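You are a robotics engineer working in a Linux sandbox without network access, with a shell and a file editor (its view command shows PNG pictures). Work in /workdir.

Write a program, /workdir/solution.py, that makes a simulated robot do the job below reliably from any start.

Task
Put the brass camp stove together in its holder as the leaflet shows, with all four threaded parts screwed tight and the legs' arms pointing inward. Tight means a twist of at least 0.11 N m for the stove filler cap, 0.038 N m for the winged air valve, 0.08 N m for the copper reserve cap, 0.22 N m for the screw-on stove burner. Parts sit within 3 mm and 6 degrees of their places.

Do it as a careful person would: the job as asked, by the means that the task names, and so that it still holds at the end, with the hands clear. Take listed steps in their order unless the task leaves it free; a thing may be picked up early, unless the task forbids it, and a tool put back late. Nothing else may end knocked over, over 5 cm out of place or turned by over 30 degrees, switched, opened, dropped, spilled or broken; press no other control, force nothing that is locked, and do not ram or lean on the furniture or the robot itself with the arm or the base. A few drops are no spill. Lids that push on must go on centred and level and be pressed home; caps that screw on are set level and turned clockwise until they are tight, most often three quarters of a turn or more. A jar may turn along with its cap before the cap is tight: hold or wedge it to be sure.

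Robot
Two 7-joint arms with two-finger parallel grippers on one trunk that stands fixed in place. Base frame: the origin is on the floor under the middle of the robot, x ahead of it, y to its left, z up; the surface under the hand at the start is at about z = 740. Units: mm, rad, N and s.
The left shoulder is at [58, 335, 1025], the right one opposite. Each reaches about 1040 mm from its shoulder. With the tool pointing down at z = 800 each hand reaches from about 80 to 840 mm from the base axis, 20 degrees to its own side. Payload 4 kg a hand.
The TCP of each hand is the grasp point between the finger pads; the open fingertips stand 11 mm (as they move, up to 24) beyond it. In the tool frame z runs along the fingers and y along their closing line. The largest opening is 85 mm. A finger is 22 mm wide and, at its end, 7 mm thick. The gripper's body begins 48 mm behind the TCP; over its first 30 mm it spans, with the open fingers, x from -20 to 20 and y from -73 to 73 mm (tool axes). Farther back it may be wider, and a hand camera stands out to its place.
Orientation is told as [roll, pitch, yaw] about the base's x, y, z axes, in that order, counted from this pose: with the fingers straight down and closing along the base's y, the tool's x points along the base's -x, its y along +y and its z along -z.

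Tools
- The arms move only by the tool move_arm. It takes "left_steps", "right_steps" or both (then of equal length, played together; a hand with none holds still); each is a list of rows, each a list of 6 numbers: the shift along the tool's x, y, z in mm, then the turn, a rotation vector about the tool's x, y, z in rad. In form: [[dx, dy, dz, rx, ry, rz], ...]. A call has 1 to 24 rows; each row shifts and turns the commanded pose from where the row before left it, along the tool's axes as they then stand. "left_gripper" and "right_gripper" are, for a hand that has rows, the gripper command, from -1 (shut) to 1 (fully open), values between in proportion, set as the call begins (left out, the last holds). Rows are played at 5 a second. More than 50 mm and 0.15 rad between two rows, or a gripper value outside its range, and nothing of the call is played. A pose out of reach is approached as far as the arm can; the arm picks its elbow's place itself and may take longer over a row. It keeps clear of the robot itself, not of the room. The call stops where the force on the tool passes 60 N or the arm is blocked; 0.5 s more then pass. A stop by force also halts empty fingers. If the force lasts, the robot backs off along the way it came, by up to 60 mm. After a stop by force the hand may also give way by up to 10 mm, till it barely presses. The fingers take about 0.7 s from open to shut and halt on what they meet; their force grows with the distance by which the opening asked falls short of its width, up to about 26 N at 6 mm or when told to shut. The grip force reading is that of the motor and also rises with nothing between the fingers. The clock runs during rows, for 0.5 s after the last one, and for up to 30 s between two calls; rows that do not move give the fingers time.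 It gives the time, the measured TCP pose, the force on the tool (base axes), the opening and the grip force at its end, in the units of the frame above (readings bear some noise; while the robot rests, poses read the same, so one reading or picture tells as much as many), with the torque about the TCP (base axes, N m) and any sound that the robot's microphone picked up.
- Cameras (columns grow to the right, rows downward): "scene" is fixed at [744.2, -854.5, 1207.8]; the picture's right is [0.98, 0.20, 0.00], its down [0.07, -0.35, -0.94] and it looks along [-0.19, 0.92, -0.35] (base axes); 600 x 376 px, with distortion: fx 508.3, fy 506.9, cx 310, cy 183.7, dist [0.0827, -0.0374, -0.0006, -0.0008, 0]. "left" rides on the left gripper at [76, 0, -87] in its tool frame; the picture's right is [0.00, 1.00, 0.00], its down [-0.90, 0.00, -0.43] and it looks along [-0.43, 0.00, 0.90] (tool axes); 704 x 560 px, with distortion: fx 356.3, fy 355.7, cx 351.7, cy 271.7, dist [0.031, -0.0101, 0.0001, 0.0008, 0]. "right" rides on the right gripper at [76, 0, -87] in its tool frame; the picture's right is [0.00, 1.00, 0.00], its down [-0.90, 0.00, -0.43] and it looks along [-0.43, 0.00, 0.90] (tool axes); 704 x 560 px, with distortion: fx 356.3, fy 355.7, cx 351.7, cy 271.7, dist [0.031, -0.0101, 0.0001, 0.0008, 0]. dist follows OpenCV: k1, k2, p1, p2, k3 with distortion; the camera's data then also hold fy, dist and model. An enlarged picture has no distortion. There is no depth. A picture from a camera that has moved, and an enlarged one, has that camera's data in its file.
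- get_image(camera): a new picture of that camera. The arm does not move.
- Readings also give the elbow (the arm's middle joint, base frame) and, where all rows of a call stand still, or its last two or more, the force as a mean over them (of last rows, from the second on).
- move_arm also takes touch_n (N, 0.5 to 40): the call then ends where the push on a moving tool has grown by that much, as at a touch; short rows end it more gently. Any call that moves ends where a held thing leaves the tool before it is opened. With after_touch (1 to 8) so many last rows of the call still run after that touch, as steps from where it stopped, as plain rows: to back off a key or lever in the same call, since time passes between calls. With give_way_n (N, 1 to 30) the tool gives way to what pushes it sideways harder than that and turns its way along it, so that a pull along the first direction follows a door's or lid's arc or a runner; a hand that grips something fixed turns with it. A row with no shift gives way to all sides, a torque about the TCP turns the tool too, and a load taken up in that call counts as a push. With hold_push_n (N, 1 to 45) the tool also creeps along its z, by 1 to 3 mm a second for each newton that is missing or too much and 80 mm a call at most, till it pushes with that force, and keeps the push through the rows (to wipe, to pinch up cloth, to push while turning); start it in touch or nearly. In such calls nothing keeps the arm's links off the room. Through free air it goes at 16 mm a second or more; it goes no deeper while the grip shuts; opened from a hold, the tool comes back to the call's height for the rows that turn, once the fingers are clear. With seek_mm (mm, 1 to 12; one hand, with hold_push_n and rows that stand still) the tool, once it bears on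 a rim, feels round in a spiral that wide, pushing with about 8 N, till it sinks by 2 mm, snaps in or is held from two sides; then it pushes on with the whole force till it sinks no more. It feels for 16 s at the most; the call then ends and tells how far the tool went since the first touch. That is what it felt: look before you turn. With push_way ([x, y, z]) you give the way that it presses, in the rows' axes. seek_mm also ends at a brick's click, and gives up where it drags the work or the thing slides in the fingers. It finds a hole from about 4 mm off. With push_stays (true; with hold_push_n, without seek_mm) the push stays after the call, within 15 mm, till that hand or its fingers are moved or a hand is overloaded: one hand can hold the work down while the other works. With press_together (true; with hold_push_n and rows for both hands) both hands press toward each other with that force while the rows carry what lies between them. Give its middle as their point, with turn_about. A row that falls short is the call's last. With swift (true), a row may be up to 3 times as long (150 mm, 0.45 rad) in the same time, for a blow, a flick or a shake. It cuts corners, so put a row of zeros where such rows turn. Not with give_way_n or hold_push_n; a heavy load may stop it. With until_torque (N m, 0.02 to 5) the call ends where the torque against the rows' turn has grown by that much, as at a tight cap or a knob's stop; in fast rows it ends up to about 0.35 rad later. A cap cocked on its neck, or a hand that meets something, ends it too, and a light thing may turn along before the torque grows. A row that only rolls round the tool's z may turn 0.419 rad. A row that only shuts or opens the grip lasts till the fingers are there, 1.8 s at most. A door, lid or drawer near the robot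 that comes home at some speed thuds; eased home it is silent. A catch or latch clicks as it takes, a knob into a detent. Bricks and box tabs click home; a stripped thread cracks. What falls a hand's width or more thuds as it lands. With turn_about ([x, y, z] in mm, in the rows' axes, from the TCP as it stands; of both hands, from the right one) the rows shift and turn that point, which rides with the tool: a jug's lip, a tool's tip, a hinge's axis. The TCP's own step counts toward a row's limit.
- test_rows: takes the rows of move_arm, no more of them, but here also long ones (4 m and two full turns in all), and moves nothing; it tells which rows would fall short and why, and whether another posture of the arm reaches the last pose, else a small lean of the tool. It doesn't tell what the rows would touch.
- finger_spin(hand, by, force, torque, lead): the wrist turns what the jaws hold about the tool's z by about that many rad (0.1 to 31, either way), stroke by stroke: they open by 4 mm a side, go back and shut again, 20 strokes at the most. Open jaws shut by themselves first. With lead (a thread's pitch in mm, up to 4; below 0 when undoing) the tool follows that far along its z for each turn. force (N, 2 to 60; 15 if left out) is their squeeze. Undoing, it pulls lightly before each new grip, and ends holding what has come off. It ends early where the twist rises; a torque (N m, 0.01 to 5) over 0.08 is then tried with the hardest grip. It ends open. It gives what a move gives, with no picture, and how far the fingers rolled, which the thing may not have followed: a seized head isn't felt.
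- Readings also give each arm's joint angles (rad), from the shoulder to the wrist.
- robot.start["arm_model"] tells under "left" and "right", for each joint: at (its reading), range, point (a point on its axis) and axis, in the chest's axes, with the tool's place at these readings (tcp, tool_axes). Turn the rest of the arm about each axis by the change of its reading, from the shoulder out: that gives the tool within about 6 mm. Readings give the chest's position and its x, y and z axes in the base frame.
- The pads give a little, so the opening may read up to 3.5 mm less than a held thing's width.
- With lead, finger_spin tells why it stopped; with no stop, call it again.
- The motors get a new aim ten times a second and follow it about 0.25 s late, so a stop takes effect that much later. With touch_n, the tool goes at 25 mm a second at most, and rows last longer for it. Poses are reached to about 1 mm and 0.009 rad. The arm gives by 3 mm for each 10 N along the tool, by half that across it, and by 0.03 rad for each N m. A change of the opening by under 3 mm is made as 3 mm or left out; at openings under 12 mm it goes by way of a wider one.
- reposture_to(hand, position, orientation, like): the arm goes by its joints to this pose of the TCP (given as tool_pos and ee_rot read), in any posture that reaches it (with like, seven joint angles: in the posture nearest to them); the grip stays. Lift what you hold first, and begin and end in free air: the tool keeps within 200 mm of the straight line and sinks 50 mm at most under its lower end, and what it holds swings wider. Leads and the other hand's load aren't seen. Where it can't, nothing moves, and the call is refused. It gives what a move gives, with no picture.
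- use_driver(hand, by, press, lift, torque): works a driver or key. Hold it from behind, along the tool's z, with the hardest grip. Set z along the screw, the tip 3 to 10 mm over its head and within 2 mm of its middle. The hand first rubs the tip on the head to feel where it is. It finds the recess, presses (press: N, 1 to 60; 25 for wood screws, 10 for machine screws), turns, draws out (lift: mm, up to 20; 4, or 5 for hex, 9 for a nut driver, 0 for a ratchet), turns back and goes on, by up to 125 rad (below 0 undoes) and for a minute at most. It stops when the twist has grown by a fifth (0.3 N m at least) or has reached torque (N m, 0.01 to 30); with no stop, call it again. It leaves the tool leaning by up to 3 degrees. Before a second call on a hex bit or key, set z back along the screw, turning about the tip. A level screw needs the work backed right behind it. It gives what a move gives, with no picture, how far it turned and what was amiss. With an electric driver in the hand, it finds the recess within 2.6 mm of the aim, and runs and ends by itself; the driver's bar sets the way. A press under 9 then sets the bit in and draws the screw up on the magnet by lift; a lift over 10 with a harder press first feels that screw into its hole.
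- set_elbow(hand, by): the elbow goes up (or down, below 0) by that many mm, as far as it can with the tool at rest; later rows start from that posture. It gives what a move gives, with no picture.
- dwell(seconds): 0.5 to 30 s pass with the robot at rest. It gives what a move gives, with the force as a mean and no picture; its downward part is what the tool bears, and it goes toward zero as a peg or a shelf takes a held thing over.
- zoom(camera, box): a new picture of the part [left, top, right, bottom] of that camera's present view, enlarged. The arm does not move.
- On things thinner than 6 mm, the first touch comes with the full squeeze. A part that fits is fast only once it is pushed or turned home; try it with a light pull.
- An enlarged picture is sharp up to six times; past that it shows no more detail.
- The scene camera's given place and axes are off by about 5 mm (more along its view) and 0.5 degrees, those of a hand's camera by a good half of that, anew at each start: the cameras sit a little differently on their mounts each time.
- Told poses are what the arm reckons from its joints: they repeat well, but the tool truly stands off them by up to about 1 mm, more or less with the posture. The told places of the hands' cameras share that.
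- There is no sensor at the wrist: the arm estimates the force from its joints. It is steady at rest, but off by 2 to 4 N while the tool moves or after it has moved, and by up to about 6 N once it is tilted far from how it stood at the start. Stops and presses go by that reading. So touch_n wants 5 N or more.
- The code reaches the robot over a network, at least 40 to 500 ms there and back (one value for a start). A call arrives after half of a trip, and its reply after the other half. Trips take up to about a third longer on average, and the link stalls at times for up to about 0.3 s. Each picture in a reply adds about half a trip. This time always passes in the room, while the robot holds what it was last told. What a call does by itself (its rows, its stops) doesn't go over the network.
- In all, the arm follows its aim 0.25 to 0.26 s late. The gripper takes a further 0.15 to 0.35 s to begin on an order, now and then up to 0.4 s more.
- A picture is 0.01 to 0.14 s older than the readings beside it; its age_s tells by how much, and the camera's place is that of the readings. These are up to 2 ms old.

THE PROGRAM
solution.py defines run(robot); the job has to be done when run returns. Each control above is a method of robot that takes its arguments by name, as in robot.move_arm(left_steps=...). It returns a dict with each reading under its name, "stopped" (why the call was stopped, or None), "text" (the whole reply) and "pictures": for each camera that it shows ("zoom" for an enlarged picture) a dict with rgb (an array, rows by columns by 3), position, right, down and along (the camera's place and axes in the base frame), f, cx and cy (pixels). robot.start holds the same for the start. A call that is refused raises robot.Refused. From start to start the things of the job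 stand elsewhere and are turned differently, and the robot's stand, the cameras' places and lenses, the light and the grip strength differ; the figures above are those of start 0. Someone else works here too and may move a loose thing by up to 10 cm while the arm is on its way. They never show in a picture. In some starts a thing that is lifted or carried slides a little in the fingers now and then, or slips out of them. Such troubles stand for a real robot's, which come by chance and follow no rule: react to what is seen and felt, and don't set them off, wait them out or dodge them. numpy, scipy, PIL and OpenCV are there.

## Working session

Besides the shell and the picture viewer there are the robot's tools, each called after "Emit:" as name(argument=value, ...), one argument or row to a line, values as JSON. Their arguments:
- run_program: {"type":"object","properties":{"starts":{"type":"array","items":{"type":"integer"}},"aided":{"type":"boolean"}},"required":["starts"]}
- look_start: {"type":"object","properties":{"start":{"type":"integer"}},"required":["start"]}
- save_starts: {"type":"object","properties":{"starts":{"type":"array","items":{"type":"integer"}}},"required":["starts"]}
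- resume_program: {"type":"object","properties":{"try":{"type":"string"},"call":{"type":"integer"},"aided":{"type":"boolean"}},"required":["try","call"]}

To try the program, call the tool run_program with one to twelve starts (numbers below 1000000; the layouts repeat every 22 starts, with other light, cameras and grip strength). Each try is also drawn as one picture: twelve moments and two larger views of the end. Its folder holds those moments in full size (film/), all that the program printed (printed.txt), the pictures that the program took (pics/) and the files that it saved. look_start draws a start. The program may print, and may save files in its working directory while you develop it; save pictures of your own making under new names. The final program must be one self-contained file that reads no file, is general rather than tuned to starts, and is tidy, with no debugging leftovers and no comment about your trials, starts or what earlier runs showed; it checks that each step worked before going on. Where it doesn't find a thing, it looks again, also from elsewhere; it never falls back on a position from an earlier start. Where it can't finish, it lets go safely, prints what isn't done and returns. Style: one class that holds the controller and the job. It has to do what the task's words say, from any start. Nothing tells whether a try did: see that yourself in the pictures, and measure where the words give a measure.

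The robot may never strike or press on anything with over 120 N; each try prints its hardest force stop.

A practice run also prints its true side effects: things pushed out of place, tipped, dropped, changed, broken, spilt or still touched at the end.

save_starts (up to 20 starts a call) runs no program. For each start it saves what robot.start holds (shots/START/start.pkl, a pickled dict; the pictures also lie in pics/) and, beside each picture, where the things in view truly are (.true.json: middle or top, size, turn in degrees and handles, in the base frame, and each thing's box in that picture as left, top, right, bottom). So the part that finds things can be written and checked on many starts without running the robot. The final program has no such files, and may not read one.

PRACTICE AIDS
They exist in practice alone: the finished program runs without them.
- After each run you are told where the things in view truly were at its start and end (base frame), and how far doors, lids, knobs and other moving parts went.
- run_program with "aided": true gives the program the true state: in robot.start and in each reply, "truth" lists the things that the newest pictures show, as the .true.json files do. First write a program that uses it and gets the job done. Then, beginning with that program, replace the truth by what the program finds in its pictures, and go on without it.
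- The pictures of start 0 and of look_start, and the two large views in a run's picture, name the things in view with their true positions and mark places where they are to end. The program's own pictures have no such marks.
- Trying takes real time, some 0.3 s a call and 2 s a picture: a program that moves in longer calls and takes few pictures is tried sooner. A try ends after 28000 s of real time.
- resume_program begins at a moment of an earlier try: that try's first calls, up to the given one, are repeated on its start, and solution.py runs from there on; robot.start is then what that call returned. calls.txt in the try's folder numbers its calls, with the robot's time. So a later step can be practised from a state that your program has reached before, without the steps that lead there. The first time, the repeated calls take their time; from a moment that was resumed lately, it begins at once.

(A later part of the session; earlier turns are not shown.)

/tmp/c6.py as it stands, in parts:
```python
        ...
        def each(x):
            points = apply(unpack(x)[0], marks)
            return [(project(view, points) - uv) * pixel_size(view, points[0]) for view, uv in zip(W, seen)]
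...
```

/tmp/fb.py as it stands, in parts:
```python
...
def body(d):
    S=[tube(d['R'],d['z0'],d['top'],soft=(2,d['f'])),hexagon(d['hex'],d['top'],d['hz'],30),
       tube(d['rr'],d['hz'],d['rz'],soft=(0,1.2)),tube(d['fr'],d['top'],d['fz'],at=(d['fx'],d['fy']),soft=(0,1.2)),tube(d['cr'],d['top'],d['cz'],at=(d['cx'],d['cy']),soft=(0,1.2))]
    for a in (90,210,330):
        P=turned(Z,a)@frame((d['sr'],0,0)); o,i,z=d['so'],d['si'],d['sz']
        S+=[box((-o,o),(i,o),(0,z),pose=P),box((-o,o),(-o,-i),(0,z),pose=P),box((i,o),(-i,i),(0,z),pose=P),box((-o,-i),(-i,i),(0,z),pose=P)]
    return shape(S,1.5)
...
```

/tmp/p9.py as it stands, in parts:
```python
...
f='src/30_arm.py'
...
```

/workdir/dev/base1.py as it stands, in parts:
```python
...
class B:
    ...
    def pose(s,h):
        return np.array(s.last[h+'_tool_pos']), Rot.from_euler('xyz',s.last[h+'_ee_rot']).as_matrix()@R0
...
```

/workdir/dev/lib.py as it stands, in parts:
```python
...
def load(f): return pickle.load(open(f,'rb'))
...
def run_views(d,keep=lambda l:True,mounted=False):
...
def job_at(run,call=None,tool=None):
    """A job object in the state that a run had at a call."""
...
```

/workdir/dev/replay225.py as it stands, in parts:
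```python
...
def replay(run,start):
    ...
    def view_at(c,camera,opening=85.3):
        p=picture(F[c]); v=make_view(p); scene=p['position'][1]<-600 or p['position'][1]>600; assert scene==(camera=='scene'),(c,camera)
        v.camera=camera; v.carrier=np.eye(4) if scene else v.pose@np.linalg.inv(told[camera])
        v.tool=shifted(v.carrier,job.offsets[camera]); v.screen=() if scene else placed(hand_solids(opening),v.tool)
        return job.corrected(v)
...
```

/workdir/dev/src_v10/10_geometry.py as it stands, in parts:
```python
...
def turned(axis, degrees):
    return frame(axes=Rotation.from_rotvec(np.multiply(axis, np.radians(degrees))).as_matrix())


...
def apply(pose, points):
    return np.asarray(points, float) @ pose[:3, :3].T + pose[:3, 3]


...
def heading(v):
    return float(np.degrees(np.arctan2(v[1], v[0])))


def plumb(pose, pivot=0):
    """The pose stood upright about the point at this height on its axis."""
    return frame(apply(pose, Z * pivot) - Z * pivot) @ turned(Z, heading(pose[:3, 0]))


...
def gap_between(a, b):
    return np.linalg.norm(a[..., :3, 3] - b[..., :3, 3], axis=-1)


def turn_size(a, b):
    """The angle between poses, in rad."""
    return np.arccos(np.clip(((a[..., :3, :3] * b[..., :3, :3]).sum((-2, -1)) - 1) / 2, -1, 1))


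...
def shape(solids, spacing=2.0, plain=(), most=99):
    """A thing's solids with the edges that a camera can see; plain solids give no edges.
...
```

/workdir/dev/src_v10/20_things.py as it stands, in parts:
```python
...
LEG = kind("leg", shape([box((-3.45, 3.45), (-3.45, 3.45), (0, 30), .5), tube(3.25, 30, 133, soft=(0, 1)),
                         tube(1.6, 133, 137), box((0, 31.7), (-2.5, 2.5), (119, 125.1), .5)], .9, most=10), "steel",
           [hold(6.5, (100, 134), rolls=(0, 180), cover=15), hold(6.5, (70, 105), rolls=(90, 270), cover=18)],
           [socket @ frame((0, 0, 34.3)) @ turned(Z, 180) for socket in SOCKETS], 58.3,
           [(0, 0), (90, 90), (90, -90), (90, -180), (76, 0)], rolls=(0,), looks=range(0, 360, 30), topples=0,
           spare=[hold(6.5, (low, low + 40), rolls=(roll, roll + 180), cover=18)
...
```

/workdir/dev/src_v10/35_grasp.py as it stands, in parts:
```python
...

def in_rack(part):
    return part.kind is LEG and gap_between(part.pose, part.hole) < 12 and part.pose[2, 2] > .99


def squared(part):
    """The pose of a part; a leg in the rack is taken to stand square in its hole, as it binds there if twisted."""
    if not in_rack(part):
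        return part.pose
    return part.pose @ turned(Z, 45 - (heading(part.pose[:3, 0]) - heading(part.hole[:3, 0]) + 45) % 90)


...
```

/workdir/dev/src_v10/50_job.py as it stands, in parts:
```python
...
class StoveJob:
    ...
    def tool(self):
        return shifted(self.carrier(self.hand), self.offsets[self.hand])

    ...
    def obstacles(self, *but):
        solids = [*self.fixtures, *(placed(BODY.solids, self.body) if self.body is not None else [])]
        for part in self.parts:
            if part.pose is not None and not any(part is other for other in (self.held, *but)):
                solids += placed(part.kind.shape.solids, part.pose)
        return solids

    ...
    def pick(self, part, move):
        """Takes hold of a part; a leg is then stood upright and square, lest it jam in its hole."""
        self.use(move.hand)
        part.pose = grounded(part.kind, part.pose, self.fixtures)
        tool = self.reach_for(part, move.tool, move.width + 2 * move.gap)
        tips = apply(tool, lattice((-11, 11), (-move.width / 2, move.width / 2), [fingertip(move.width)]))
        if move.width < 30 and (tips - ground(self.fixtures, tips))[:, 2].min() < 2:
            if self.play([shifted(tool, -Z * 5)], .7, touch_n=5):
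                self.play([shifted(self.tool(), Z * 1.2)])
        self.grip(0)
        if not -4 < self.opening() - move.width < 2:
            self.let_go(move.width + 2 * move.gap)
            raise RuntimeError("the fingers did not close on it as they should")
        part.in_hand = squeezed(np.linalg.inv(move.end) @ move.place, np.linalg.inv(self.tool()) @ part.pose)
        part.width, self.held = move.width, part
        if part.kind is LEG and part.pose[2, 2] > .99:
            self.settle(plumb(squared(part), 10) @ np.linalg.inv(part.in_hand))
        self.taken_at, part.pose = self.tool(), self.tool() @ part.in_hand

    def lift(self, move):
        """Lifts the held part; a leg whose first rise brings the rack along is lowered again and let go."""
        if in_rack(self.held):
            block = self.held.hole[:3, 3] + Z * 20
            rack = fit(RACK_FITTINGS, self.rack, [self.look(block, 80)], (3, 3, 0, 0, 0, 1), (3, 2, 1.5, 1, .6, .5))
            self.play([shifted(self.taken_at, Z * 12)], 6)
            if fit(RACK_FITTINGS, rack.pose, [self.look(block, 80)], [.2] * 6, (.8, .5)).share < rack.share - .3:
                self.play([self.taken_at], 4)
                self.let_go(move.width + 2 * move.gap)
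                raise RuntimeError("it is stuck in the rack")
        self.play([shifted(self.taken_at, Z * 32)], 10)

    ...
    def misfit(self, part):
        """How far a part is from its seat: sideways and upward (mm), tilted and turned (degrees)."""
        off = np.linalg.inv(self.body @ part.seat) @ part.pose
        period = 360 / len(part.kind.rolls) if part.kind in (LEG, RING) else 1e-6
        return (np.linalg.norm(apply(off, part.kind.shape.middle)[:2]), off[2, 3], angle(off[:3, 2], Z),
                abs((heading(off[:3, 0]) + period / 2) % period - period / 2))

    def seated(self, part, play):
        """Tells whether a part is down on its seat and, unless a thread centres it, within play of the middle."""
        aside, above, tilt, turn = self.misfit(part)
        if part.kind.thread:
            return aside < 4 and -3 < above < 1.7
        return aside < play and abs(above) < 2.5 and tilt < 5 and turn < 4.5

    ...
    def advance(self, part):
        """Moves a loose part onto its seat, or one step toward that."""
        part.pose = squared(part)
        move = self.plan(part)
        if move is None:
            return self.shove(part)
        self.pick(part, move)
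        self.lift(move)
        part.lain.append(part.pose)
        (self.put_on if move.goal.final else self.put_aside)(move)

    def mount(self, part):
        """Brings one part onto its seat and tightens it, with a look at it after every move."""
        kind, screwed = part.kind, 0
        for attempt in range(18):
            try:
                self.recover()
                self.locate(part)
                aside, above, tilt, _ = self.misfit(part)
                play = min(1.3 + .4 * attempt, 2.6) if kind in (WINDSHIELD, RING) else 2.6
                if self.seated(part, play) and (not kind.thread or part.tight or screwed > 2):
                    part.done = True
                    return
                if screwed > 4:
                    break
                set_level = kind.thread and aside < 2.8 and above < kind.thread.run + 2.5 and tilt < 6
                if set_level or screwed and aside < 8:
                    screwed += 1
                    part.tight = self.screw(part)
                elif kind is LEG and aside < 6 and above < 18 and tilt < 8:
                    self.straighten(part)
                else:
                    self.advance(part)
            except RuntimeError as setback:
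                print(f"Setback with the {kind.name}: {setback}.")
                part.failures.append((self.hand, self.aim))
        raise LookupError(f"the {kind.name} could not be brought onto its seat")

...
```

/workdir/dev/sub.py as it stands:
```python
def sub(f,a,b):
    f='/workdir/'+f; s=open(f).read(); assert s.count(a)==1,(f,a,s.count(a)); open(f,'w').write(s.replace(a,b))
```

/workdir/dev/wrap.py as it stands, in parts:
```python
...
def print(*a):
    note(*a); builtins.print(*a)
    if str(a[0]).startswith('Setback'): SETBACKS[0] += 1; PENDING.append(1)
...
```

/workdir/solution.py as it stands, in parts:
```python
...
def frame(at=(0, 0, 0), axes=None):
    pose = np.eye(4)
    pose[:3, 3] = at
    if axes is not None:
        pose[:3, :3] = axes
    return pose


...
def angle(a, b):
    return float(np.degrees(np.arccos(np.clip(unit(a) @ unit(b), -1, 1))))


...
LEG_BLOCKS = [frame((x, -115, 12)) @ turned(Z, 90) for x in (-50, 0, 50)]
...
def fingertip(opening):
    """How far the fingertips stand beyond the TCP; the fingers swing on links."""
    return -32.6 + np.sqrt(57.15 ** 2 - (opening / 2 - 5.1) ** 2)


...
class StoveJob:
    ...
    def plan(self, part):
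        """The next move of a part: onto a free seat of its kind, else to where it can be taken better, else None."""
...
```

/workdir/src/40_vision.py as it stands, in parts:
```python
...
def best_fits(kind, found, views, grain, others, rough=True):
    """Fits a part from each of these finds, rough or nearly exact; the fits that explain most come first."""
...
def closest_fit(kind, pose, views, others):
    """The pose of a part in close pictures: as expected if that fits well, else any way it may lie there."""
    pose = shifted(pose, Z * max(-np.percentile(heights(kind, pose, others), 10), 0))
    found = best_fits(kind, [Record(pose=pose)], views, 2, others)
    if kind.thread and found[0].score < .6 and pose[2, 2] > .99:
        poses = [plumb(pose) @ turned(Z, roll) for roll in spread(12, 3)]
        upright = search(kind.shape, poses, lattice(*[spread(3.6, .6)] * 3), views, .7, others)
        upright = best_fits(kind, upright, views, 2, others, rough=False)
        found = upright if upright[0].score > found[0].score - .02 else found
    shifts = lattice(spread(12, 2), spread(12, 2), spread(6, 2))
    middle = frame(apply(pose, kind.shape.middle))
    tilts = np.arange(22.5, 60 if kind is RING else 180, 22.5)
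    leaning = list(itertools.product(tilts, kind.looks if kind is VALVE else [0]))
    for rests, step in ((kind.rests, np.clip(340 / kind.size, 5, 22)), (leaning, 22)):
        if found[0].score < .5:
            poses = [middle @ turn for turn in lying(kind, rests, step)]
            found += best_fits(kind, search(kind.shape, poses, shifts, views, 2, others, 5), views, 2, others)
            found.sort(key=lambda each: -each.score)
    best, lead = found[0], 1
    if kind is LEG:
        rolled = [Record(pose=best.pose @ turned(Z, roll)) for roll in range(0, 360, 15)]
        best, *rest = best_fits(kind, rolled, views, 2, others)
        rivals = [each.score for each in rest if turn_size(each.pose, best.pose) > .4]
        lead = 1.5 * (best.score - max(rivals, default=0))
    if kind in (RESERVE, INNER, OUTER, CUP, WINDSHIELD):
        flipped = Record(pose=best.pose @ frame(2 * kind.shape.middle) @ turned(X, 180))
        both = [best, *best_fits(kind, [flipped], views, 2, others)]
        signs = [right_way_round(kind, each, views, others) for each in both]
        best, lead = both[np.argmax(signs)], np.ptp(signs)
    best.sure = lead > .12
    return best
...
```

View /tmp/a.png

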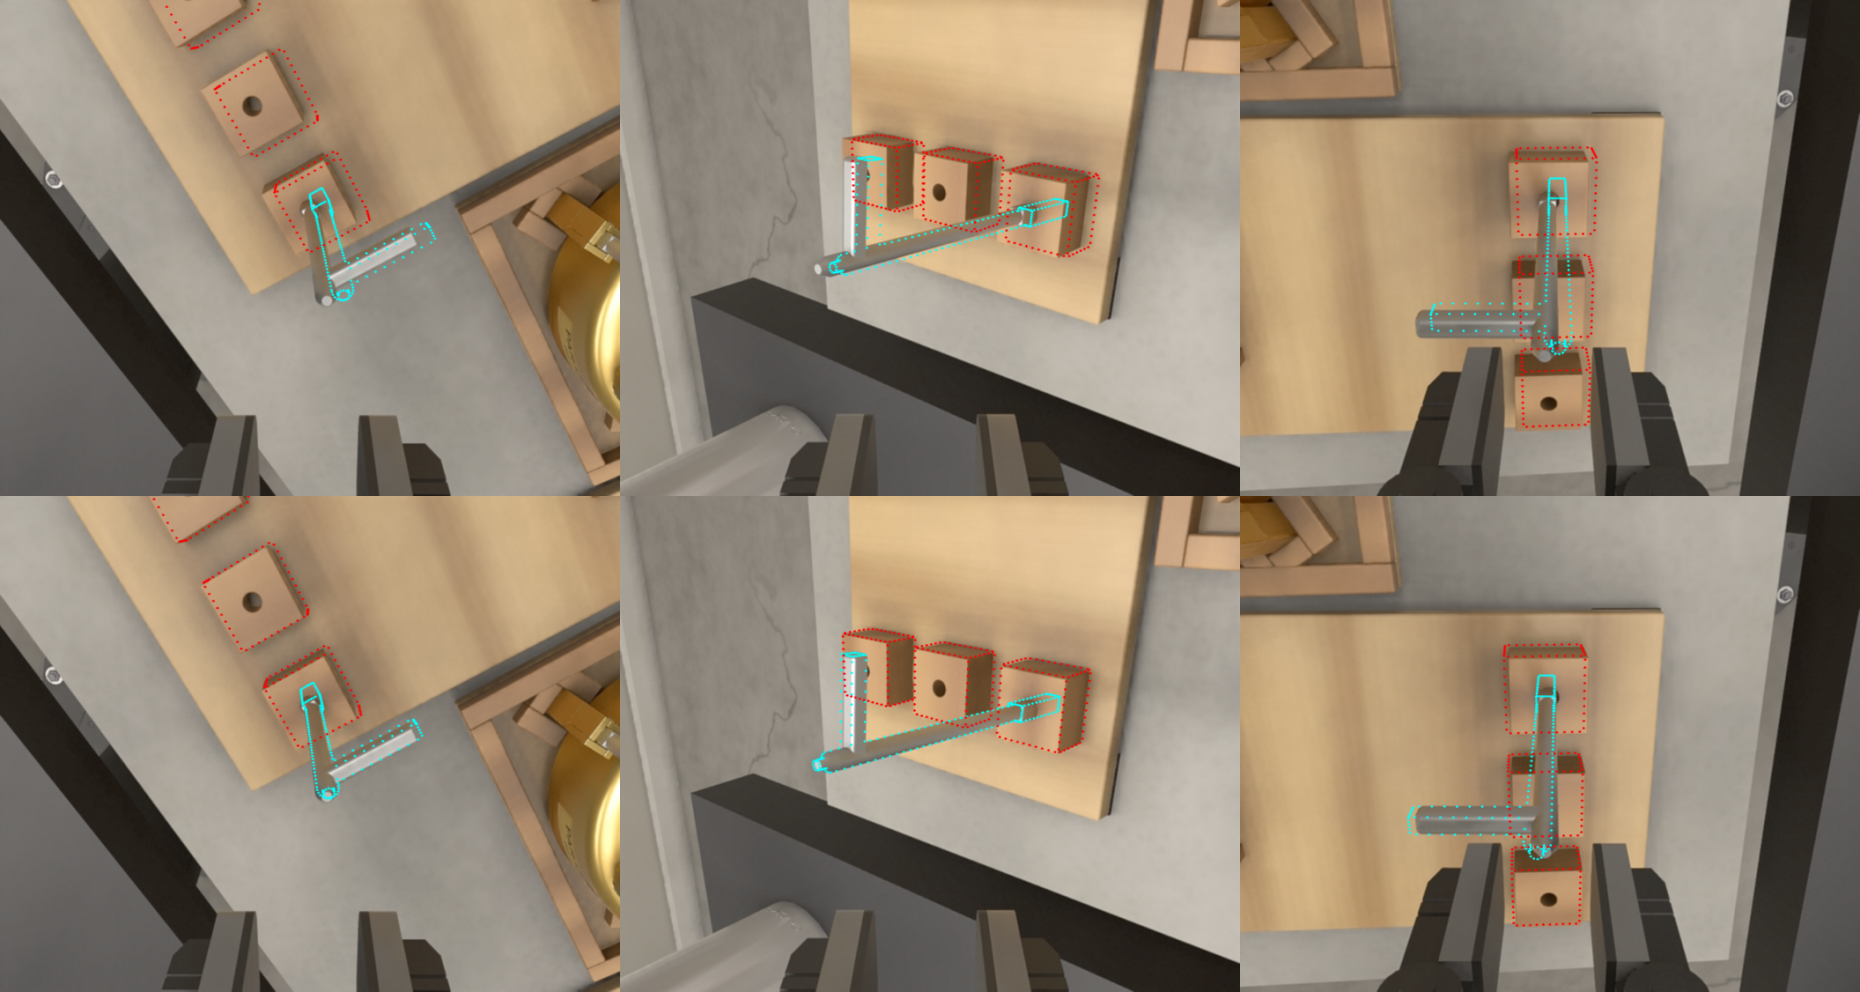

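```bash
cd /workdir; export OMP_NUM_THREADS=1 OPENBLAS_NUM_THREADS=1; cat dev/wrap.py; python3 - <<'E'
import pickle
L=pickle.load(open('/workdir/runs/049_start11/log.pkl','rb'))
print([(l['call'],l['tag'],l['camera']) for l in L][-45:])
E
grep -n "leg" runs/049_start11/log.txt | head -30 | cut -c1-220
```

```text
# ================= development only
import re, pickle, time, traceback, base64, zlib
np.set_printoptions(precision=1, suppress=True, linewidth=200)
LOG = []; STATES = {}; RESUME = None; VERBOSE = False
NAMES = {'stove filler cap': FILLER, 'copper reserve cap': RESERVE, 'winged air valve': VALVE, 'spirit cup': CUP,
         'screw-on stove burner': BURNER, 'inner flame cap': INNER, 'black outer flame cap': OUTER,
         'stove windshield': WINDSHIELD, 'stove leg': LEG, 'iron pot ring': RING}
CALLS = [0]; TAG = ['']; T0 = time.time()
def wrap(name, before=None, after=None):
    old = getattr(StoveJob, name)
    def new(self, *a, **k):
        s = before(self, *a, **k) if before else None
        out = old(self, *a, **k)
        if after: after(self, out, s, *a, **k)
        return out
    setattr(StoveJob, name, new)
def rv(a, b): return np.degrees(turn_between(a, b))
import builtins
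def note(*a):
    with open('log.txt', 'a') as f: builtins.print(*a, file=f)
def print(*a):
    note(*a); builtins.print(*a)
    if str(a[0]).startswith('Setback'): SETBACKS[0] += 1; PENDING.append(1)
PENDING = []
def say(self, *a): note(f"{CALLS[0]:4d} {self.reply['t']:5.0f}", *a)
def _count(self, *a, **k): CALLS[0] += 1
def _called(self, out, s, control, **a):
    h = self.hand; opts = {k: v for k, v in a.items() if not k.endswith('steps') and k not in ('box', 'camera', 'push_way')}
    extra = [l for l in self.reply['text'].split('\n') if any(w in l for w in ('sound', 'felt', 'rolled', 'went', 'crack', 'thud', 'heard'))]
    if out or extra or VERBOSE or 'hold_push_n' in a or 'until_torque' in a or a.get('touch_n') == 5:
        say(self, '  ', *[f'{k[:5]}={v}' for k, v in opts.items()], self.tool()[:3, 3], 'F', np.array(self.reply[h + '_wrist_force']), 'Mz', self.reply[h + '_moment'][2], 'gap', self.opening(), re.sub(r'stopped in row (\d+) \(\w+ hand\): (.{0,24}).*', r'r\1 \2', out or ''), *[x[-40:] for x in extra])
wrap('call', _count, _called)
def _snapped(self, v, s, cam, box):
    LOG.append(dict(tag=TAG[0], call=CALLS[0], camera=cam, hand=self.hand, tool=self.tool(), opening=self.opening(), mount=self.mounts[cam], offset=self.offsets[cam], white=self.whites[cam], body=self.body,
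                    held=self.held and (self.held.kind.name, self.held.in_hand), parts=[p.pose for p in self.parts], joints=self.reply[self.hand + '_joint angles']))
wrap('snap', None, _snapped)
def state(self):
    return dict(hand=self.hand, aim=self.aim, mounts=dict(self.mounts), offsets=dict(self.offsets), whites=dict(self.whites), body=self.body, fixtures=[vars(s) for s in self.fixtures], marks=self.marks, rack=self.rack, taken_at=self.taken_at,
                lenses={h: dict(f=l.f, centre=l.centre, size=l.size) for h, l in self.lenses.items()},
                held=[i for i, p in enumerate(self.parts) if p is self.held], parts=[{k: v for k, v in vars(p).items() if k != 'kind'} for p in self.parts])
def _locate(self, part):
    STATES[CALLS[0]] = state(self); TAG[0] = part.kind.name; flush()
    say(self, '==', part.kind.name, f'real {time.time() - T0:.0f}')
    if self.reply['t'] > TIME_LIMIT: raise LookupError('TIME')
wrap('locate', _locate)
def _inspected(self, f, s, part, pose):
    old = part.pose; part.pose = f.pose; m = np.array(self.misfit(part)); part.pose = old
    say(self, ' found' if f.score > .4 else ' WEAK', self.hand[0], f.pose[:3, 3], f'tilt {angle(f.pose[:3, 2], Z):.1f}', *(['misfit', m] if m[0] < 15 else [f'moved {gap_between(pose, f.pose):.0f}']), LASTFIT)
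wrap('inspect', None, _inspected)
LASTFIT = []
_closest = closest_fit
def closest_fit(kind, pose, views, others):
    f = _closest(kind, pose, views, others); LASTFIT[:] = [len(views), *(round(float(x), 2) for x in (f.score, f.share, f.tint)), *([] if f.sure else ['unsure'])]; return f
_hunt = hunt
def hunt(kind, *a):
    F = _hunt(kind, *a); note('hunt', kind.name, [(apply(f.pose, kind.shape.middle).round().astype(int).tolist(), round(float(f.promise), 2)) for f in F[:2]]); return F
_large = find_large
def find_large(thing, colour, *a):
    F = _large(thing, colour, *a); note('large', colour, F[0].pose[:2, 3], f'{heading(F[0].pose[:3, 0]):.0f} {F[0].score:.2f}'); return F
wrap('calibrate', lambda self, h, e: TAG.__setitem__(0, 'cal'), lambda self, b, s, h, e: say(self, 'cal', h, b[:3, 3], (np.linalg.inv(CAMERA) @ self.mounts[h])[:3, 3], rv(CAMERA, self.mounts[h]), LASTSHARE))
LASTSHARE = []
_cal = calibrate
def calibrate(views, body, m):
    out = _cal(views, body, m); LASTSHARE[:] = [round(fit(BODY, out[0], [v], (.01,) * 6, (.4,)).share, 2) for v in views]; return out
wrap('straighten', lambda self, p: say(self, ' STRAIGHTEN'))
SETBACKS = [0]
def _recovered(self, o, s):
    if PENDING and SETBACKS[0] == STOP_AT_SETBACK: PENDING.clear(); raise LookupError('SETBACKS')
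    PENDING.clear()
wrap('recover', lambda self: (PENDING or self.opening() < 2 or self.reply[self.hand + '_grasp_force'] > 8) and say(self, ' RECOVER', self.opening(), self.reply[self.hand + '_grasp_force']), _recovered)
wrap('review', lambda self: TAG.__setitem__(0, 'review'), lambda self, o, s: say(self, 'review', [np.array(self.misfit(p)) for p in self.parts[7:]]))
def _planned(self, p, s, *a):
    if p is None: return say(self, ' no plan')
    G = np.linalg.inv(p.place) @ p.end
    say(self, f" plan {p.hand[0]} {'seat' if p.goal.final else p.place[:3, 3]} {angle(p.place[:3, 2], Z):.0f} cost {p.cost:.0f} w {p.width:.0f} gap {p.gap} lean {angle(-p.tool[:3, 2], Z):.0f}/{angle(-p.end[:3, 2], Z):.0f} tip {apply(G, [0, 0, fingertip(p.width)])} {time.time() - s:.0f}s")
wrap('plan', lambda *a: time.time(), _planned)
wrap('reach_for', lambda self, part, *a: part.pose, lambda self, t, s, part, *a: say(self, ' reach: part moved', (part.pose - s)[:3, 3], 'err', (self.tool() - t)[:3, 3]))
wrap('pick', None, lambda self, o, s, part, m: say(self, ' picked', self.opening()))
wrap('refit_held', lambda self, v: self.held.in_hand, lambda self, f, s, v: say(self, ' held', (self.held.in_hand - s)[:3, 3], np.degrees(Rotation.from_matrix(self.held.in_hand[:3, :3] @ s[:3, :3].T).as_rotvec()), f'{f.share:.2f} {f.count}'))
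wrap('refit_body', lambda self, v: self.body, lambda self, f, s, v: say(self, ' body', (self.body - s)[:3, 3], f'{rv(s, self.body)[2]:.1f} {f.share:.2f} {f.count}'))
wrap('let_go', lambda self, o: self.held and say(self, ' let go at', (np.linalg.inv(self.body) @ self.tool() @ self.held.in_hand)[:3, 3]))
MZ = []
wrap('twist', None, lambda self, o, s, *a, **k: MZ.append(self.reply[self.hand + '_moment'][2]))
wrap('twist_borne', lambda *a: MZ.clear(), lambda self, o, s, k, n, idle: say(self, f' borne {o:.2f} idle {idle} open {self.wrist_moment()}', MZ[-6:], len(MZ)))
wrap('screw', None, lambda self, o, s, p: say(self, ' tight?', o))
wrap('unwind', lambda self: say(self, 'UNWIND', self.reply['stopped'], self.reply[self.hand + '_joint angles']))
_route = route
def route(*a):
    w = _route(*a)
    if w is None: note('NO ROUTE', a[0], a[1][:3, 3], a[2][:3, 3], clearance(a[0], np.array(a[1:3]), a[3], a[4]), a[5])
    return w
def flush():
    pickle.dump(LOG, open('log.pkl', 'wb')); pickle.dump(STATES, open('states.pkl', 'wb'))
def restore(robot):
    call, S = pickle.loads(zlib.decompress(base64.b64decode(RESUME))); CALLS[0] = call
    job = StoveJob.__new__(StoveJob); job.robot, job.reply, job.still, job.held = robot, dict(robot.start), False, None
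    job.parts = [Record(kind=kind, tight=True, lain=[], seat=kind.seats[ORDER[:i].count(kind)]) for i, kind in enumerate(ORDER)]
    for k, v in S.items():
        if k not in ('parts', 'held', 'fixtures'): setattr(job, k, v)
    job.fixtures = [Record(**s) for s in S['fixtures']]; job.lenses = {h: Record(**l) for h, l in S['lenses'].items()}
    for p, d in zip(job.parts, S['parts']): vars(p).update(d)
    if 'FIX' in globals(): FIX(job)
    return job
TAG[0] = 'over'; UNTIL = 12; STOP_AT_SETBACK = 14; TIME_LIMIT = 3200
_mount = StoveJob.mount
def mount(self, part):
    if not part.done:
        if [p is part for p in self.parts].index(True) >= UNTIL: raise LookupError('UNTIL')
        _mount(self, part)
StoveJob.mount = mount
def run(robot):
    try:
        if RESUME and robot.start['t'] > 1: job = restore(robot); job.survey = lambda: None
        else: job = StoveJob(robot)
        job.run()
    except Exception:
        print(traceback.format_exc())
    flush(); print('calls', CALLS[0], 'real', round(time.time() - T0), 'sim', job.reply['t'])
[(987, 'leg', 'left'), (991, 'leg', 'right'), (1002, 'leg', 'right'), (1003, 'leg', 'scene'), (1006, 'leg', 'right'), (1007, 'leg', 'scene'), (1017, 'leg', 'right'), (1020, 'leg', 'right'), (1021, 'leg', 'scene'), (1034, 'leg', 'right'), (1037, 'leg', 'right'), (1038, 'leg', 'scene'), (1042, 'pot ring', 'left'), (1045, 'pot ring', 'left'), (1049, 'pot ring', 'left'), (1059, 'pot ring', 'left'), (1060, 'pot ring', 'scene'), (1071, 'pot ring', 'right'), (1074, 'pot ring', 'right'), (1077, 'pot ring', 'right'), (1078, 'pot ring', 'scene'), (1082, 'pot ring', 'right'), (1092, 'pot ring', 'right'), (1093, 'pot ring', 'scene'), (1103, 'pot ring', 'right'), (1106, 'pot ring', 'right'), (1107, 'pot ring', 'scene'), (1115, 'pot ring', 'right'),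 (1118, 'pot ring', 'right'), (1119, 'pot ring', 'scene'), (1128, 'pot ring', 'right'), (1131, 'pot ring', 'right'), (1132, 'pot ring', 'scene'), (1141, 'pot ring', 'right'), (1144, 'pot ring', 'right'), (1145, 'pot ring', 'scene'), (1149, 'pot ring', 'right'), (1159, 'pot ring', 'right'), (1160, 'pot ring', 'scene'), (1170, 'pot ring', 'right'), (1173, 'pot ring', 'right'), (1174, 'pot ring', 'scene'), (1177, 'review', 'right'), (1180, 'review', 'right'), (1181, 'review', 'scene')]
233: 901  1797 == leg real 2698
242: 934  1859 == leg real 2774
245: 943  1877 == leg real 2789
254: 974  1927 == leg real 2844
257: 981  1934 == leg real 2851
268:1014  1986 == leg real 2909
273:1031  2009 == leg real 2930
```

```bash
cd /workdir; export OMP_NUM_THREADS=1 OPENBLAS_NUM_THREADS=1; grep -n "squared\|in_rack" src/*.py; python3 - <<'E'
exec(open('/workdir/dev/sub.py').read())
sub('src/35_grasp.py','''def in_rack(part):
    return part.kind is LEG and gap_between(part.pose, part.hole) < 12 and part.pose[2, 2] > .99


def squared(part):
    """The pose of a part; a leg in the rack is taken to stand square in its hole, as it binds there if twisted."""
    if not in_rack(part):
        return part.pose
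    return part.pose @ turned(Z, 45 - (heading(part.pose[:3, 0]) - heading(part.hole[:3, 0]) + 45) % 90)
''','''def stands_in(part, hole):
    return part.kind is LEG and gap_between(part.pose, hole) < 12 and part.pose[2, 2] > .99


def squared(part, body):
    """The pose of a part; a leg in the rack or a socket is taken to stand square, as it binds there if twisted."""
    for hole in (part.hole, body @ part.seat):
        if stands_in(part, hole):
            return part.pose @ turned(Z, 45 - (heading(part.pose[:3, 0]) - heading(hole[:3, 0]) + 45) % 90)
    return part.pose
''')
sub('src/50_job.py','plumb(squared(part), 10)','plumb(squared(part, self.body), 10)')
sub('src/50_job.py','if in_rack(self.held):','if stands_in(self.held, self.held.hole):')
sub('src/50_job.py','part.pose = squared(part)','part.pose = squared(part, self.body)')
sub('src/50_job.py','aside, above, tilt, _ = self.misfit(part)\n                play','aside, above, tilt, turn = self.misfit(part)\n                play')
sub('src/50_job.py','aside < 6 and above < 18 and tilt < 8:','aside < 6 and above < 18 and tilt < 8 and turn < 45:')
E
cat > /tmp/reg.py <<'E'
exec(open('/workdir/dev/lib.py').read())
new=closest_fit
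G=dict(globals()); exec(open('/workdir/dev/src_v10/40_vision.py').read(),G); old=G['closest_fit']
for run in sys.argv[1:]:
    SS=load(f'/workdir/runs/{run}/states.pkl'); L=load(f'/workdir/runs/{run}/log.pkl'); calls=sorted(SS)
    for c,nxt in zip(calls,calls[1:]+[1e9]):
        ls=[l for l in L if c<l['call']<=nxt and l['tag']=='leg' and l['camera']!='scene'][:2]
        if len(ls)<2: continue
        job=job_at(run,c) if any(l['call']<=c for l in L) else None
        if job is None: continue
        part=next(p for p in job.parts if p.kind is LEG and not p.done)
        if part.pose is None: continue
        V=run_views(f'/workdir/runs/{run}',lambda l:l['call'] in (ls[0]['call'],ls[1]['call']))
        for v in V: v.pose=v.tool@v.log['mount']; v.white=v.log['white']
        others=job.obstacles(part)
        a=old(LEG,part.pose,V,others); b=new(LEG,part.pose,V,others); w=new(LEG,a.pose@turned(Z,90),V,others)
        m=lambda f:apply(f.pose,LEG.shape.middle)
        print(run,c,'z%.0f'%a.pose[2,3],'old %.2f new %.2f'%(a.score,b.score),'d %.1f %.1f'%(np.linalg.norm(m(a)-m(b)),np.degrees(turn_size(a.pose,b.pose))),'wrong start %.1f'%np.degrees(turn_size(w.pose,b.pose)),'' if b.sure else 'unsure',flush=True)
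E
(timeout 280 python3 /tmp/reg.py 049_start11 049_start113 049_start116 049_start12 049_start120 049_start124 046_start0 046_start17 > /tmp/reg1.txt 2>&1 &) ; timeout 280 python3 /tmp/reg.py 049_start15 049_start19 049_start2 049_start25 049_start4 049_start49 046_start20 046_start21 > /tmp/reg2.txt 2>&1; sleep 5; cat /tmp/reg1.txt /tmp/reg2.txt
```

```text
src/35_grasp.py:136:def in_rack(part):
src/35_grasp.py:140:def squared(part):
src/35_grasp.py:142:    if not in_rack(part):
src/50_job.py:409:            self.settle(plumb(squared(part), 10) @ np.linalg.inv(part.in_hand))
src/50_job.py:414:        if in_rack(self.held):
src/50_job.py:660:        part.pose = squared(part)
049_start11 901 z754 old 0.60 new 0.61 d 0.0 0.2 wrong start 0.0 
049_start11 934 z783 old 0.69 new 0.69 d 0.0 0.0 wrong start 0.0 
049_start11 943 z753 old 0.72 new 0.72 d 0.0 0.0 wrong start 0.1 
049_start11 974 z784 old 0.68 new 0.68 d 0.0 0.1 wrong start 0.0 
049_start11 981 z753 old 0.71 new 0.71 d 0.0 0.1 wrong start 0.0 
049_start11 1014 z783 old 0.57 new 0.58 d 0.0 0.1 wrong start 0.1 
049_start11 1031 z783 old 0.63 new 0.63 d 0.0 0.0 wrong start 0.0 
049_start113 702 z753 old 0.74 new 0.74 d 0.0 0.0 wrong start 0.0 
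049_start113 734 z784 old 0.66 new 0.66 d 0.0 0.0 wrong start 0.2 
049_start113 741 z753 old 0.67 new 0.67 d 0.0 0.2 wrong start 0.4 
049_start113 768 z784 old 0.60 new 0.60 d 0.0 0.0 wrong start 0.1 
049_start113 775 z753 old 0.70 new 0.70 d 0.0 0.0 wrong start 0.0 
049_start113 805 z784 old 0.68 new 0.68 d 0.0 0.0 wrong start 0.1 
049_start116 835 z753 old 0.66 new 0.66 d 0.0 0.0 wrong start 0.1 
049_start116 871 z783 old 0.68 new 0.70 d 0.0 0.2 wrong start 0.1 
049_start116 878 z752 old 0.71 new 0.70 d 0.0 0.1 wrong start 0.1 
049_start116 909 z784 old 0.68 new 0.67 d 0.1 0.1 wrong start 0.1 
049_start116 916 z752 old 0.65 new 0.66 d 0.0 0.0 wrong start 0.1 
049_start116 949 z783 old 0.70 new 0.70 d 0.0 0.0 wrong start 0.0 
049_start12 911 z751 old 0.39 new 0.41 d 0.1 0.2 wrong start 0.0 unsure
049_start12 946 z784 old 0.57 new 0.57 d 0.0 0.0 wrong start 0.0 unsure
049_start12 953 z752 old 0.57 new 0.56 d 0.1 0.1 wrong start 0.1 
049_start12 981 z783 old 0.54 new 0.54 d 0.0 0.0 wrong start 0.1 unsure
049_start12 988 z755 old 0.60 new 0.60 d 0.2 0.1 wrong start 0.0 unsure
049_start12 1021 z784 old 0.53 new 0.54 d 0.5 0.5 wrong start 0.1 
049_start120 728 z752 old 0.62 new 0.62 d 0.0 0.0 wrong start 0.0 
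049_start120 760 z784 old 0.67 new 0.67 d 0.0 0.1 wrong start 0.3 
049_start120 767 z753 old 0.68 new 0.68 d 0.1 0.2 wrong start 0.0 
049_start120 795 z784 old 0.56 new 0.56 d 0.0 0.0 wrong start 0.0 unsure
049_start120 802 z753 old 0.69 new 0.69 d 0.0 0.1 wrong start 0.0 
049_start120 831 z784 old 0.62 new 0.62 d 0.0 0.0 wrong start 0.1 
049_start124 812 z752 old 0.60 new 0.60 d 0.0 0.0 wrong start 0.1 
049_start124 849 z782 old 0.63 new 0.63 d 0.1 0.1 wrong start 0.2 
049_start124 856 z752 old 0.67 new 0.68 d 0.1 0.1 wrong start 0.0 
049_start124 893 z784 old 0.63 new 0.64 d 0.3 0.5 wrong start 0.6 
049_start124 900 z753 old 0.52 new 0.53 d 0.1 0.2 wrong start 0.0 unsure
049_start124 932 z784 old 0.60 new 0.60 d 0.0 0.1 wrong start 0.0 
046_start0 909 z752 old 0.70 new 0.70 d 0.0 0.0 wrong start 0.0 
046_start0 941 z784 old 0.69 new 0.68 d 0.0 0.1 wrong start 0.1 
046_start0 948 z752 old 0.69 new 0.69 d 0.0 0.0 wrong start 0.0 
046_start0 978 z783 old 0.62 new 0.63 d 0.0 0.1 wrong start 0.1 
046_start0 985 z753 old 0.69 new 0.69 d 0.0 0.2 wrong start 0.0 
046_start0 1057 z787 old 0.53 new 0.62 d 3.5 2.5 wrong start 1.3 
046_start17 769 z753 old 0.68 new 0.68 d 0.0 0.0 wrong start 0.0 
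049_start15 820 z753 old 0.60 new 0.60 d 0.0 0.1 wrong start 0.0 
049_start15 852 z784 old 0.54 new 0.55 d 0.5 0.5 wrong start 0.0 
049_start15 859 z753 old 0.67 new 0.68 d 0.0 0.2 wrong start 0.0 
049_start15 889 z784 old 0.46 new 0.45 d 0.0 0.1 wrong start 0.5 unsure
049_start15 899 z753 old 0.60 new 0.60 d 0.0 0.1 wrong start 0.1 
049_start15 927 z783 old 0.50 new 0.50 d 0.0 0.0 wrong start 0.1 unsure
049_start19 808 z753 old 0.63 new 0.63 d 0.0 0.0 wrong start 0.1 
049_start19 838 z783 old 0.66 new 0.66 d 0.0 0.1 wrong start 0.0 
049_start19 845 z753 old 0.70 new 0.70 d 0.0 0.1 wrong start 0.0 
049_start19 874 z784 old 0.58 new 0.58 d 0.0 0.1 wrong start 0.0 
049_start19 881 z753 old 0.71 new 0.71 d 0.0 0.0 wrong start 0.0 
049_start19 911 z783 old 0.58 new 0.58 d 0.0 0.1 wrong start 0.1 
049_start2 715 z751 old 0.65 new 0.65 d 0.0 0.1 wrong start 0.1 
049_start2 748 z783 old 0.65 new 0.65 d 0.0 0.0 wrong start 0.3 
049_start2 755 z752 old 0.69 new 0.69 d 0.0 0.0 wrong start 0.0 
049_start2 785 z783 old 0.66 new 0.67 d 0.1 0.3 wrong start 0.3 
049_start2 792 z752 old 0.67 new 0.68 d 0.0 0.4 wrong start 0.0 
049_start2 822 z783 old 0.63 new 0.63 d 0.0 0.0 wrong start 0.0 
049_start25 747 z752 old 0.70 new 0.70 d 0.0 0.0 wrong start 0.0 
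049_start25 776 z784 old 0.61 new 0.55 d 1.1 0.7 wrong start 0.1 unsure
049_start25 783 z753 old 0.68 new 0.68 d 0.0 0.1 wrong start 0.0 
049_start25 813 z784 old 0.64 new 0.65 d 0.0 0.0 wrong start 0.1 
049_start25 820 z753 old 0.66 new 0.67 d 0.0 0.2 wrong start 0.1 
049_start25 850 z784 old 0.60 new 0.60 d 0.0 0.0 wrong start 0.0 
049_start4 766 z754 old 0.55 new 0.55 d 0.0 0.0 wrong start 0.1 unsure
049_start4 798 z784 old 0.56 new 0.56 d 0.0 0.0 wrong start 0.0 
049_start4 805 z754 old 0.57 new 0.57 d 0.0 0.0 wrong start 0.0 unsure
049_start4 832 z784 old 0.50 new 0.50 d 0.0 0.0 wrong start 0.0 
049_start4 839 z754 old 0.57 new 0.58 d 0.0 0.1 wrong start 0.1 
049_start4 871 z782 old 0.64 new 0.65 d 0.0 0.0 wrong start 0.1 
049_start49 795 z752 old 0.71 new 0.71 d 0.0 0.0 wrong start 0.1 
049_start49 826 z783 old 0.57 new 0.57 d 0.0 0.0 wrong start 0.0 unsure
049_start49 833 z752 old 0.71 new 0.72 d 0.1 0.1 wrong start 0.0 
049_start49 861 z783 old 0.65 new 0.65 d 0.0 0.0 wrong start 0.1 
049_start49 868 z752 old 0.72 new 0.73 d 0.1 0.1 wrong start 0.1 
049_start49 901 z784 old 0.63 new 0.63 d 0.0 0.0 wrong start 0.0 
```

```bash
cd /workdir; export OMP_NUM_THREADS=1 OPENBLAS_NUM_THREADS=1; python3 - <<'E'
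exec(open('/workdir/dev/sub.py').read())
sub('src/40_vision.py','''        rolled = [Record(pose=best.pose @ turned(Z, roll)) for roll in range(0, 360, 15)]
        best, *rest = best_fits(kind, rolled, views, 2, others)
''','''        rolled = [Record(pose=best.pose @ turned(Z, roll)) for roll in range(0, 360, 15)]
        best, *rest = sorted([best, *best_fits(kind, rolled, views, 2, others)], key=lambda each: -each.score)
''')
sub('src/40_vision.py','''    """The pose of a part in close pictures: as expected if that fits well, else any way it may lie there."""
''','''    """The pose of a part in close pictures: as expected if that fits well, else any way it may lie there.

    A leg's shaft fits whichever way its arm points, so every way is tried; round parts are tried end for end.
    """
''')
E
cat > /tmp/r3.py <<'E'
__name__='x'
exec(open('/workdir/dev/replay225.py').read())
replay('057_start225',225)
for p in job.parts[:10]: p.pose=job.body@p.seat; p.done=True
for p,b in zip(job.parts[8:11],LEG_BLOCKS): p.hole=job.rack@b
job.parts[11].pose=frame((509,161,762))
part=job.parts[10]
seats=[p.seat for p in job.parts[8:11]]
k=int(np.argmin([np.linalg.norm((job.body@s)[:2,3]-[404,-71]) for s in seats]))
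seats[k],seats[2]=seats[2],seats[k]
for p,s in zip(job.parts[8:11],seats): p.seat=s; p.pose=job.body@s
for hand in ('left','right'):
    V=[view_at(c,hand,20) for c in (1115,1118)]
    f=closest_fit(LEG,job.body@part.seat,V,job.obstacles(part)); part.pose=f.pose
    print(hand,f.score,f.sure,np.array(job.misfit(part)))
    if hand=='left': best=f
    elif f.score>best.score: best=f
part.pose=best.pose; part.pose=squared(part,job.body); print(np.array(job.misfit(part)))
for roll in (0,90,180):
  part.pose=part.pose@turned(Z,roll)
  t=time.time(); p=job.plan(part)
  G=np.linalg.inv(p.place)@p.end
  print(np.array(job.misfit(part)),p.hand,p.goal.final,p.place[:3,3],p.cost,angle(-p.tool[:3,2],Z),angle(-p.end[:3,2],Z),apply(G,[0,0,fingertip(p.width)]),time.time()-t)
E
python3 /tmp/r3.py; ./build.sh; awk 'length>120' solution.py; python3 -m pyflakes solution.py 2>&1 | head; diff solution.py dev/solution_057.py
```

```text
[439.71 -10.06 749.  ] {'left': array([ 0.13,  0.13, -0.14]), 'right': array([-0.13, -0.13,  0.09]), 'scene': array([0., 0., 0.])} [419.1  163.47 740.  ] -91.43511247250164 [array([305.39, 216.33, 752.  ]), array([304.14, 166.35, 752.  ]), array([302.89, 116.36, 752.  ])]
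left 0.5397118048471187 False [ 8.89  1.29  0.85 90.11]
right 0.5570492298536195 True [ 3.89 -0.07  0.88 89.66]
[ 3.89 -0.07  0.88 90.  ]
[ 3.89 -0.07  0.88 90.  ] left True [404.1  -71.48 783.3 ] 15.338630551023655 0.8797023182836236 2.4148365394514667e-06 [  0.  -0. 100.] 6.391473770141602
[  3.89  -0.07   0.88 179.99] left True [404.1  -71.48 783.3 ] 16.23409584933323 0.8797023182836236 2.4148365394514667e-06 [  0.  -0. 100.] 0.2160942554473877
[ 3.89 -0.07  0.88  0.01] left True [404.1  -71.48 783.3 ] 14.139700746940033 0.8797023182836236 2.4148365394514667e-06 [  0.  -0. 100.] 0.19453024864196777
python3.13: No module named pyflakes
734,735c734,735
< def stands_in(part, hole):
<     return part.kind is LEG and gap_between(part.pose, hole) < 12 and part.pose[2, 2] > .99
---
> def in_rack(part):
>     return part.kind is LEG and gap_between(part.pose, part.hole) < 12 and part.pose[2, 2] > .99
738,743c738,742
< def squared(part, body):
<     """The pose of a part; a leg in the rack or a socket is taken to stand square, as it binds there if twisted."""
<     for hole in (part.hole, body @ part.seat):
<         if stands_in(part, hole):
<             return part.pose @ turned(Z, 45 - (heading(part.pose[:3, 0]) - heading(hole[:3, 0]) + 45) % 90)
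<     return part.pose
---
> def squared(part):
>     """The pose of a part; a leg in the rack is taken to stand square in its hole, as it binds there if twisted."""
>     if not in_rack(part):
>         return part.pose
>     return part.pose @ turned(Z, 45 - (heading(part.pose[:3, 0]) - heading(part.hole[:3, 0]) + 45) % 90)
1166,1169c1165
<     """The pose of a part in close pictures: as expected if that fits well, else any way it may lie there.
< 
<     A leg's shaft fits whichever way its arm points, so every way is tried; round parts are tried end for end.
<     """
---
>     """The pose of a part in close pictures: as expected if that fits well, else any way it may lie there."""
1187,1191d1182
<     if kind is LEG:
<         rolled = [Record(pose=best.pose @ turned(Z, roll)) for roll in range(0, 360, 15)]
<         best, *rest = sorted([best, *best_fits(kind, rolled, views, 2, others)], key=lambda each: -each.score)
<         rivals = [each.score for each in rest if turn_size(each.pose, best.pose) > .4]
<         lead = 1.5 * (best.score - max(rivals, default=0))
1773c1764
<             self.settle(plumb(squared(part, self.body), 10) @ np.linalg.inv(part.in_hand))
---
>             self.settle(plumb(squared(part), 10) @ np.linalg.inv(part.in_hand))
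1778c1769
<         if stands_in(self.held, self.held.hole):
---
>         if in_rack(self.held):
2024c2015
<         part.pose = squared(part, self.body)
---
>         part.pose = squared(part)
2040c2031
<                 aside, above, tilt, turn = self.misfit(part)
---
>                 aside, above, tilt, _ = self.misfit(part)
2051c2042
<                 elif kind is LEG and aside < 6 and above < 18 and tilt < 8 and turn < 45:
---
>                 elif kind is LEG and aside < 6 and above < 18 and tilt < 8:
```

```bash
cd /workdir; cp solution.py dev/solution_058.py; rm -rf dev/src_v11; cp -r src dev/src_v11; python3 -c "import ast;ast.parse(open('solution.py').read())"
```

```text
(no output)
```

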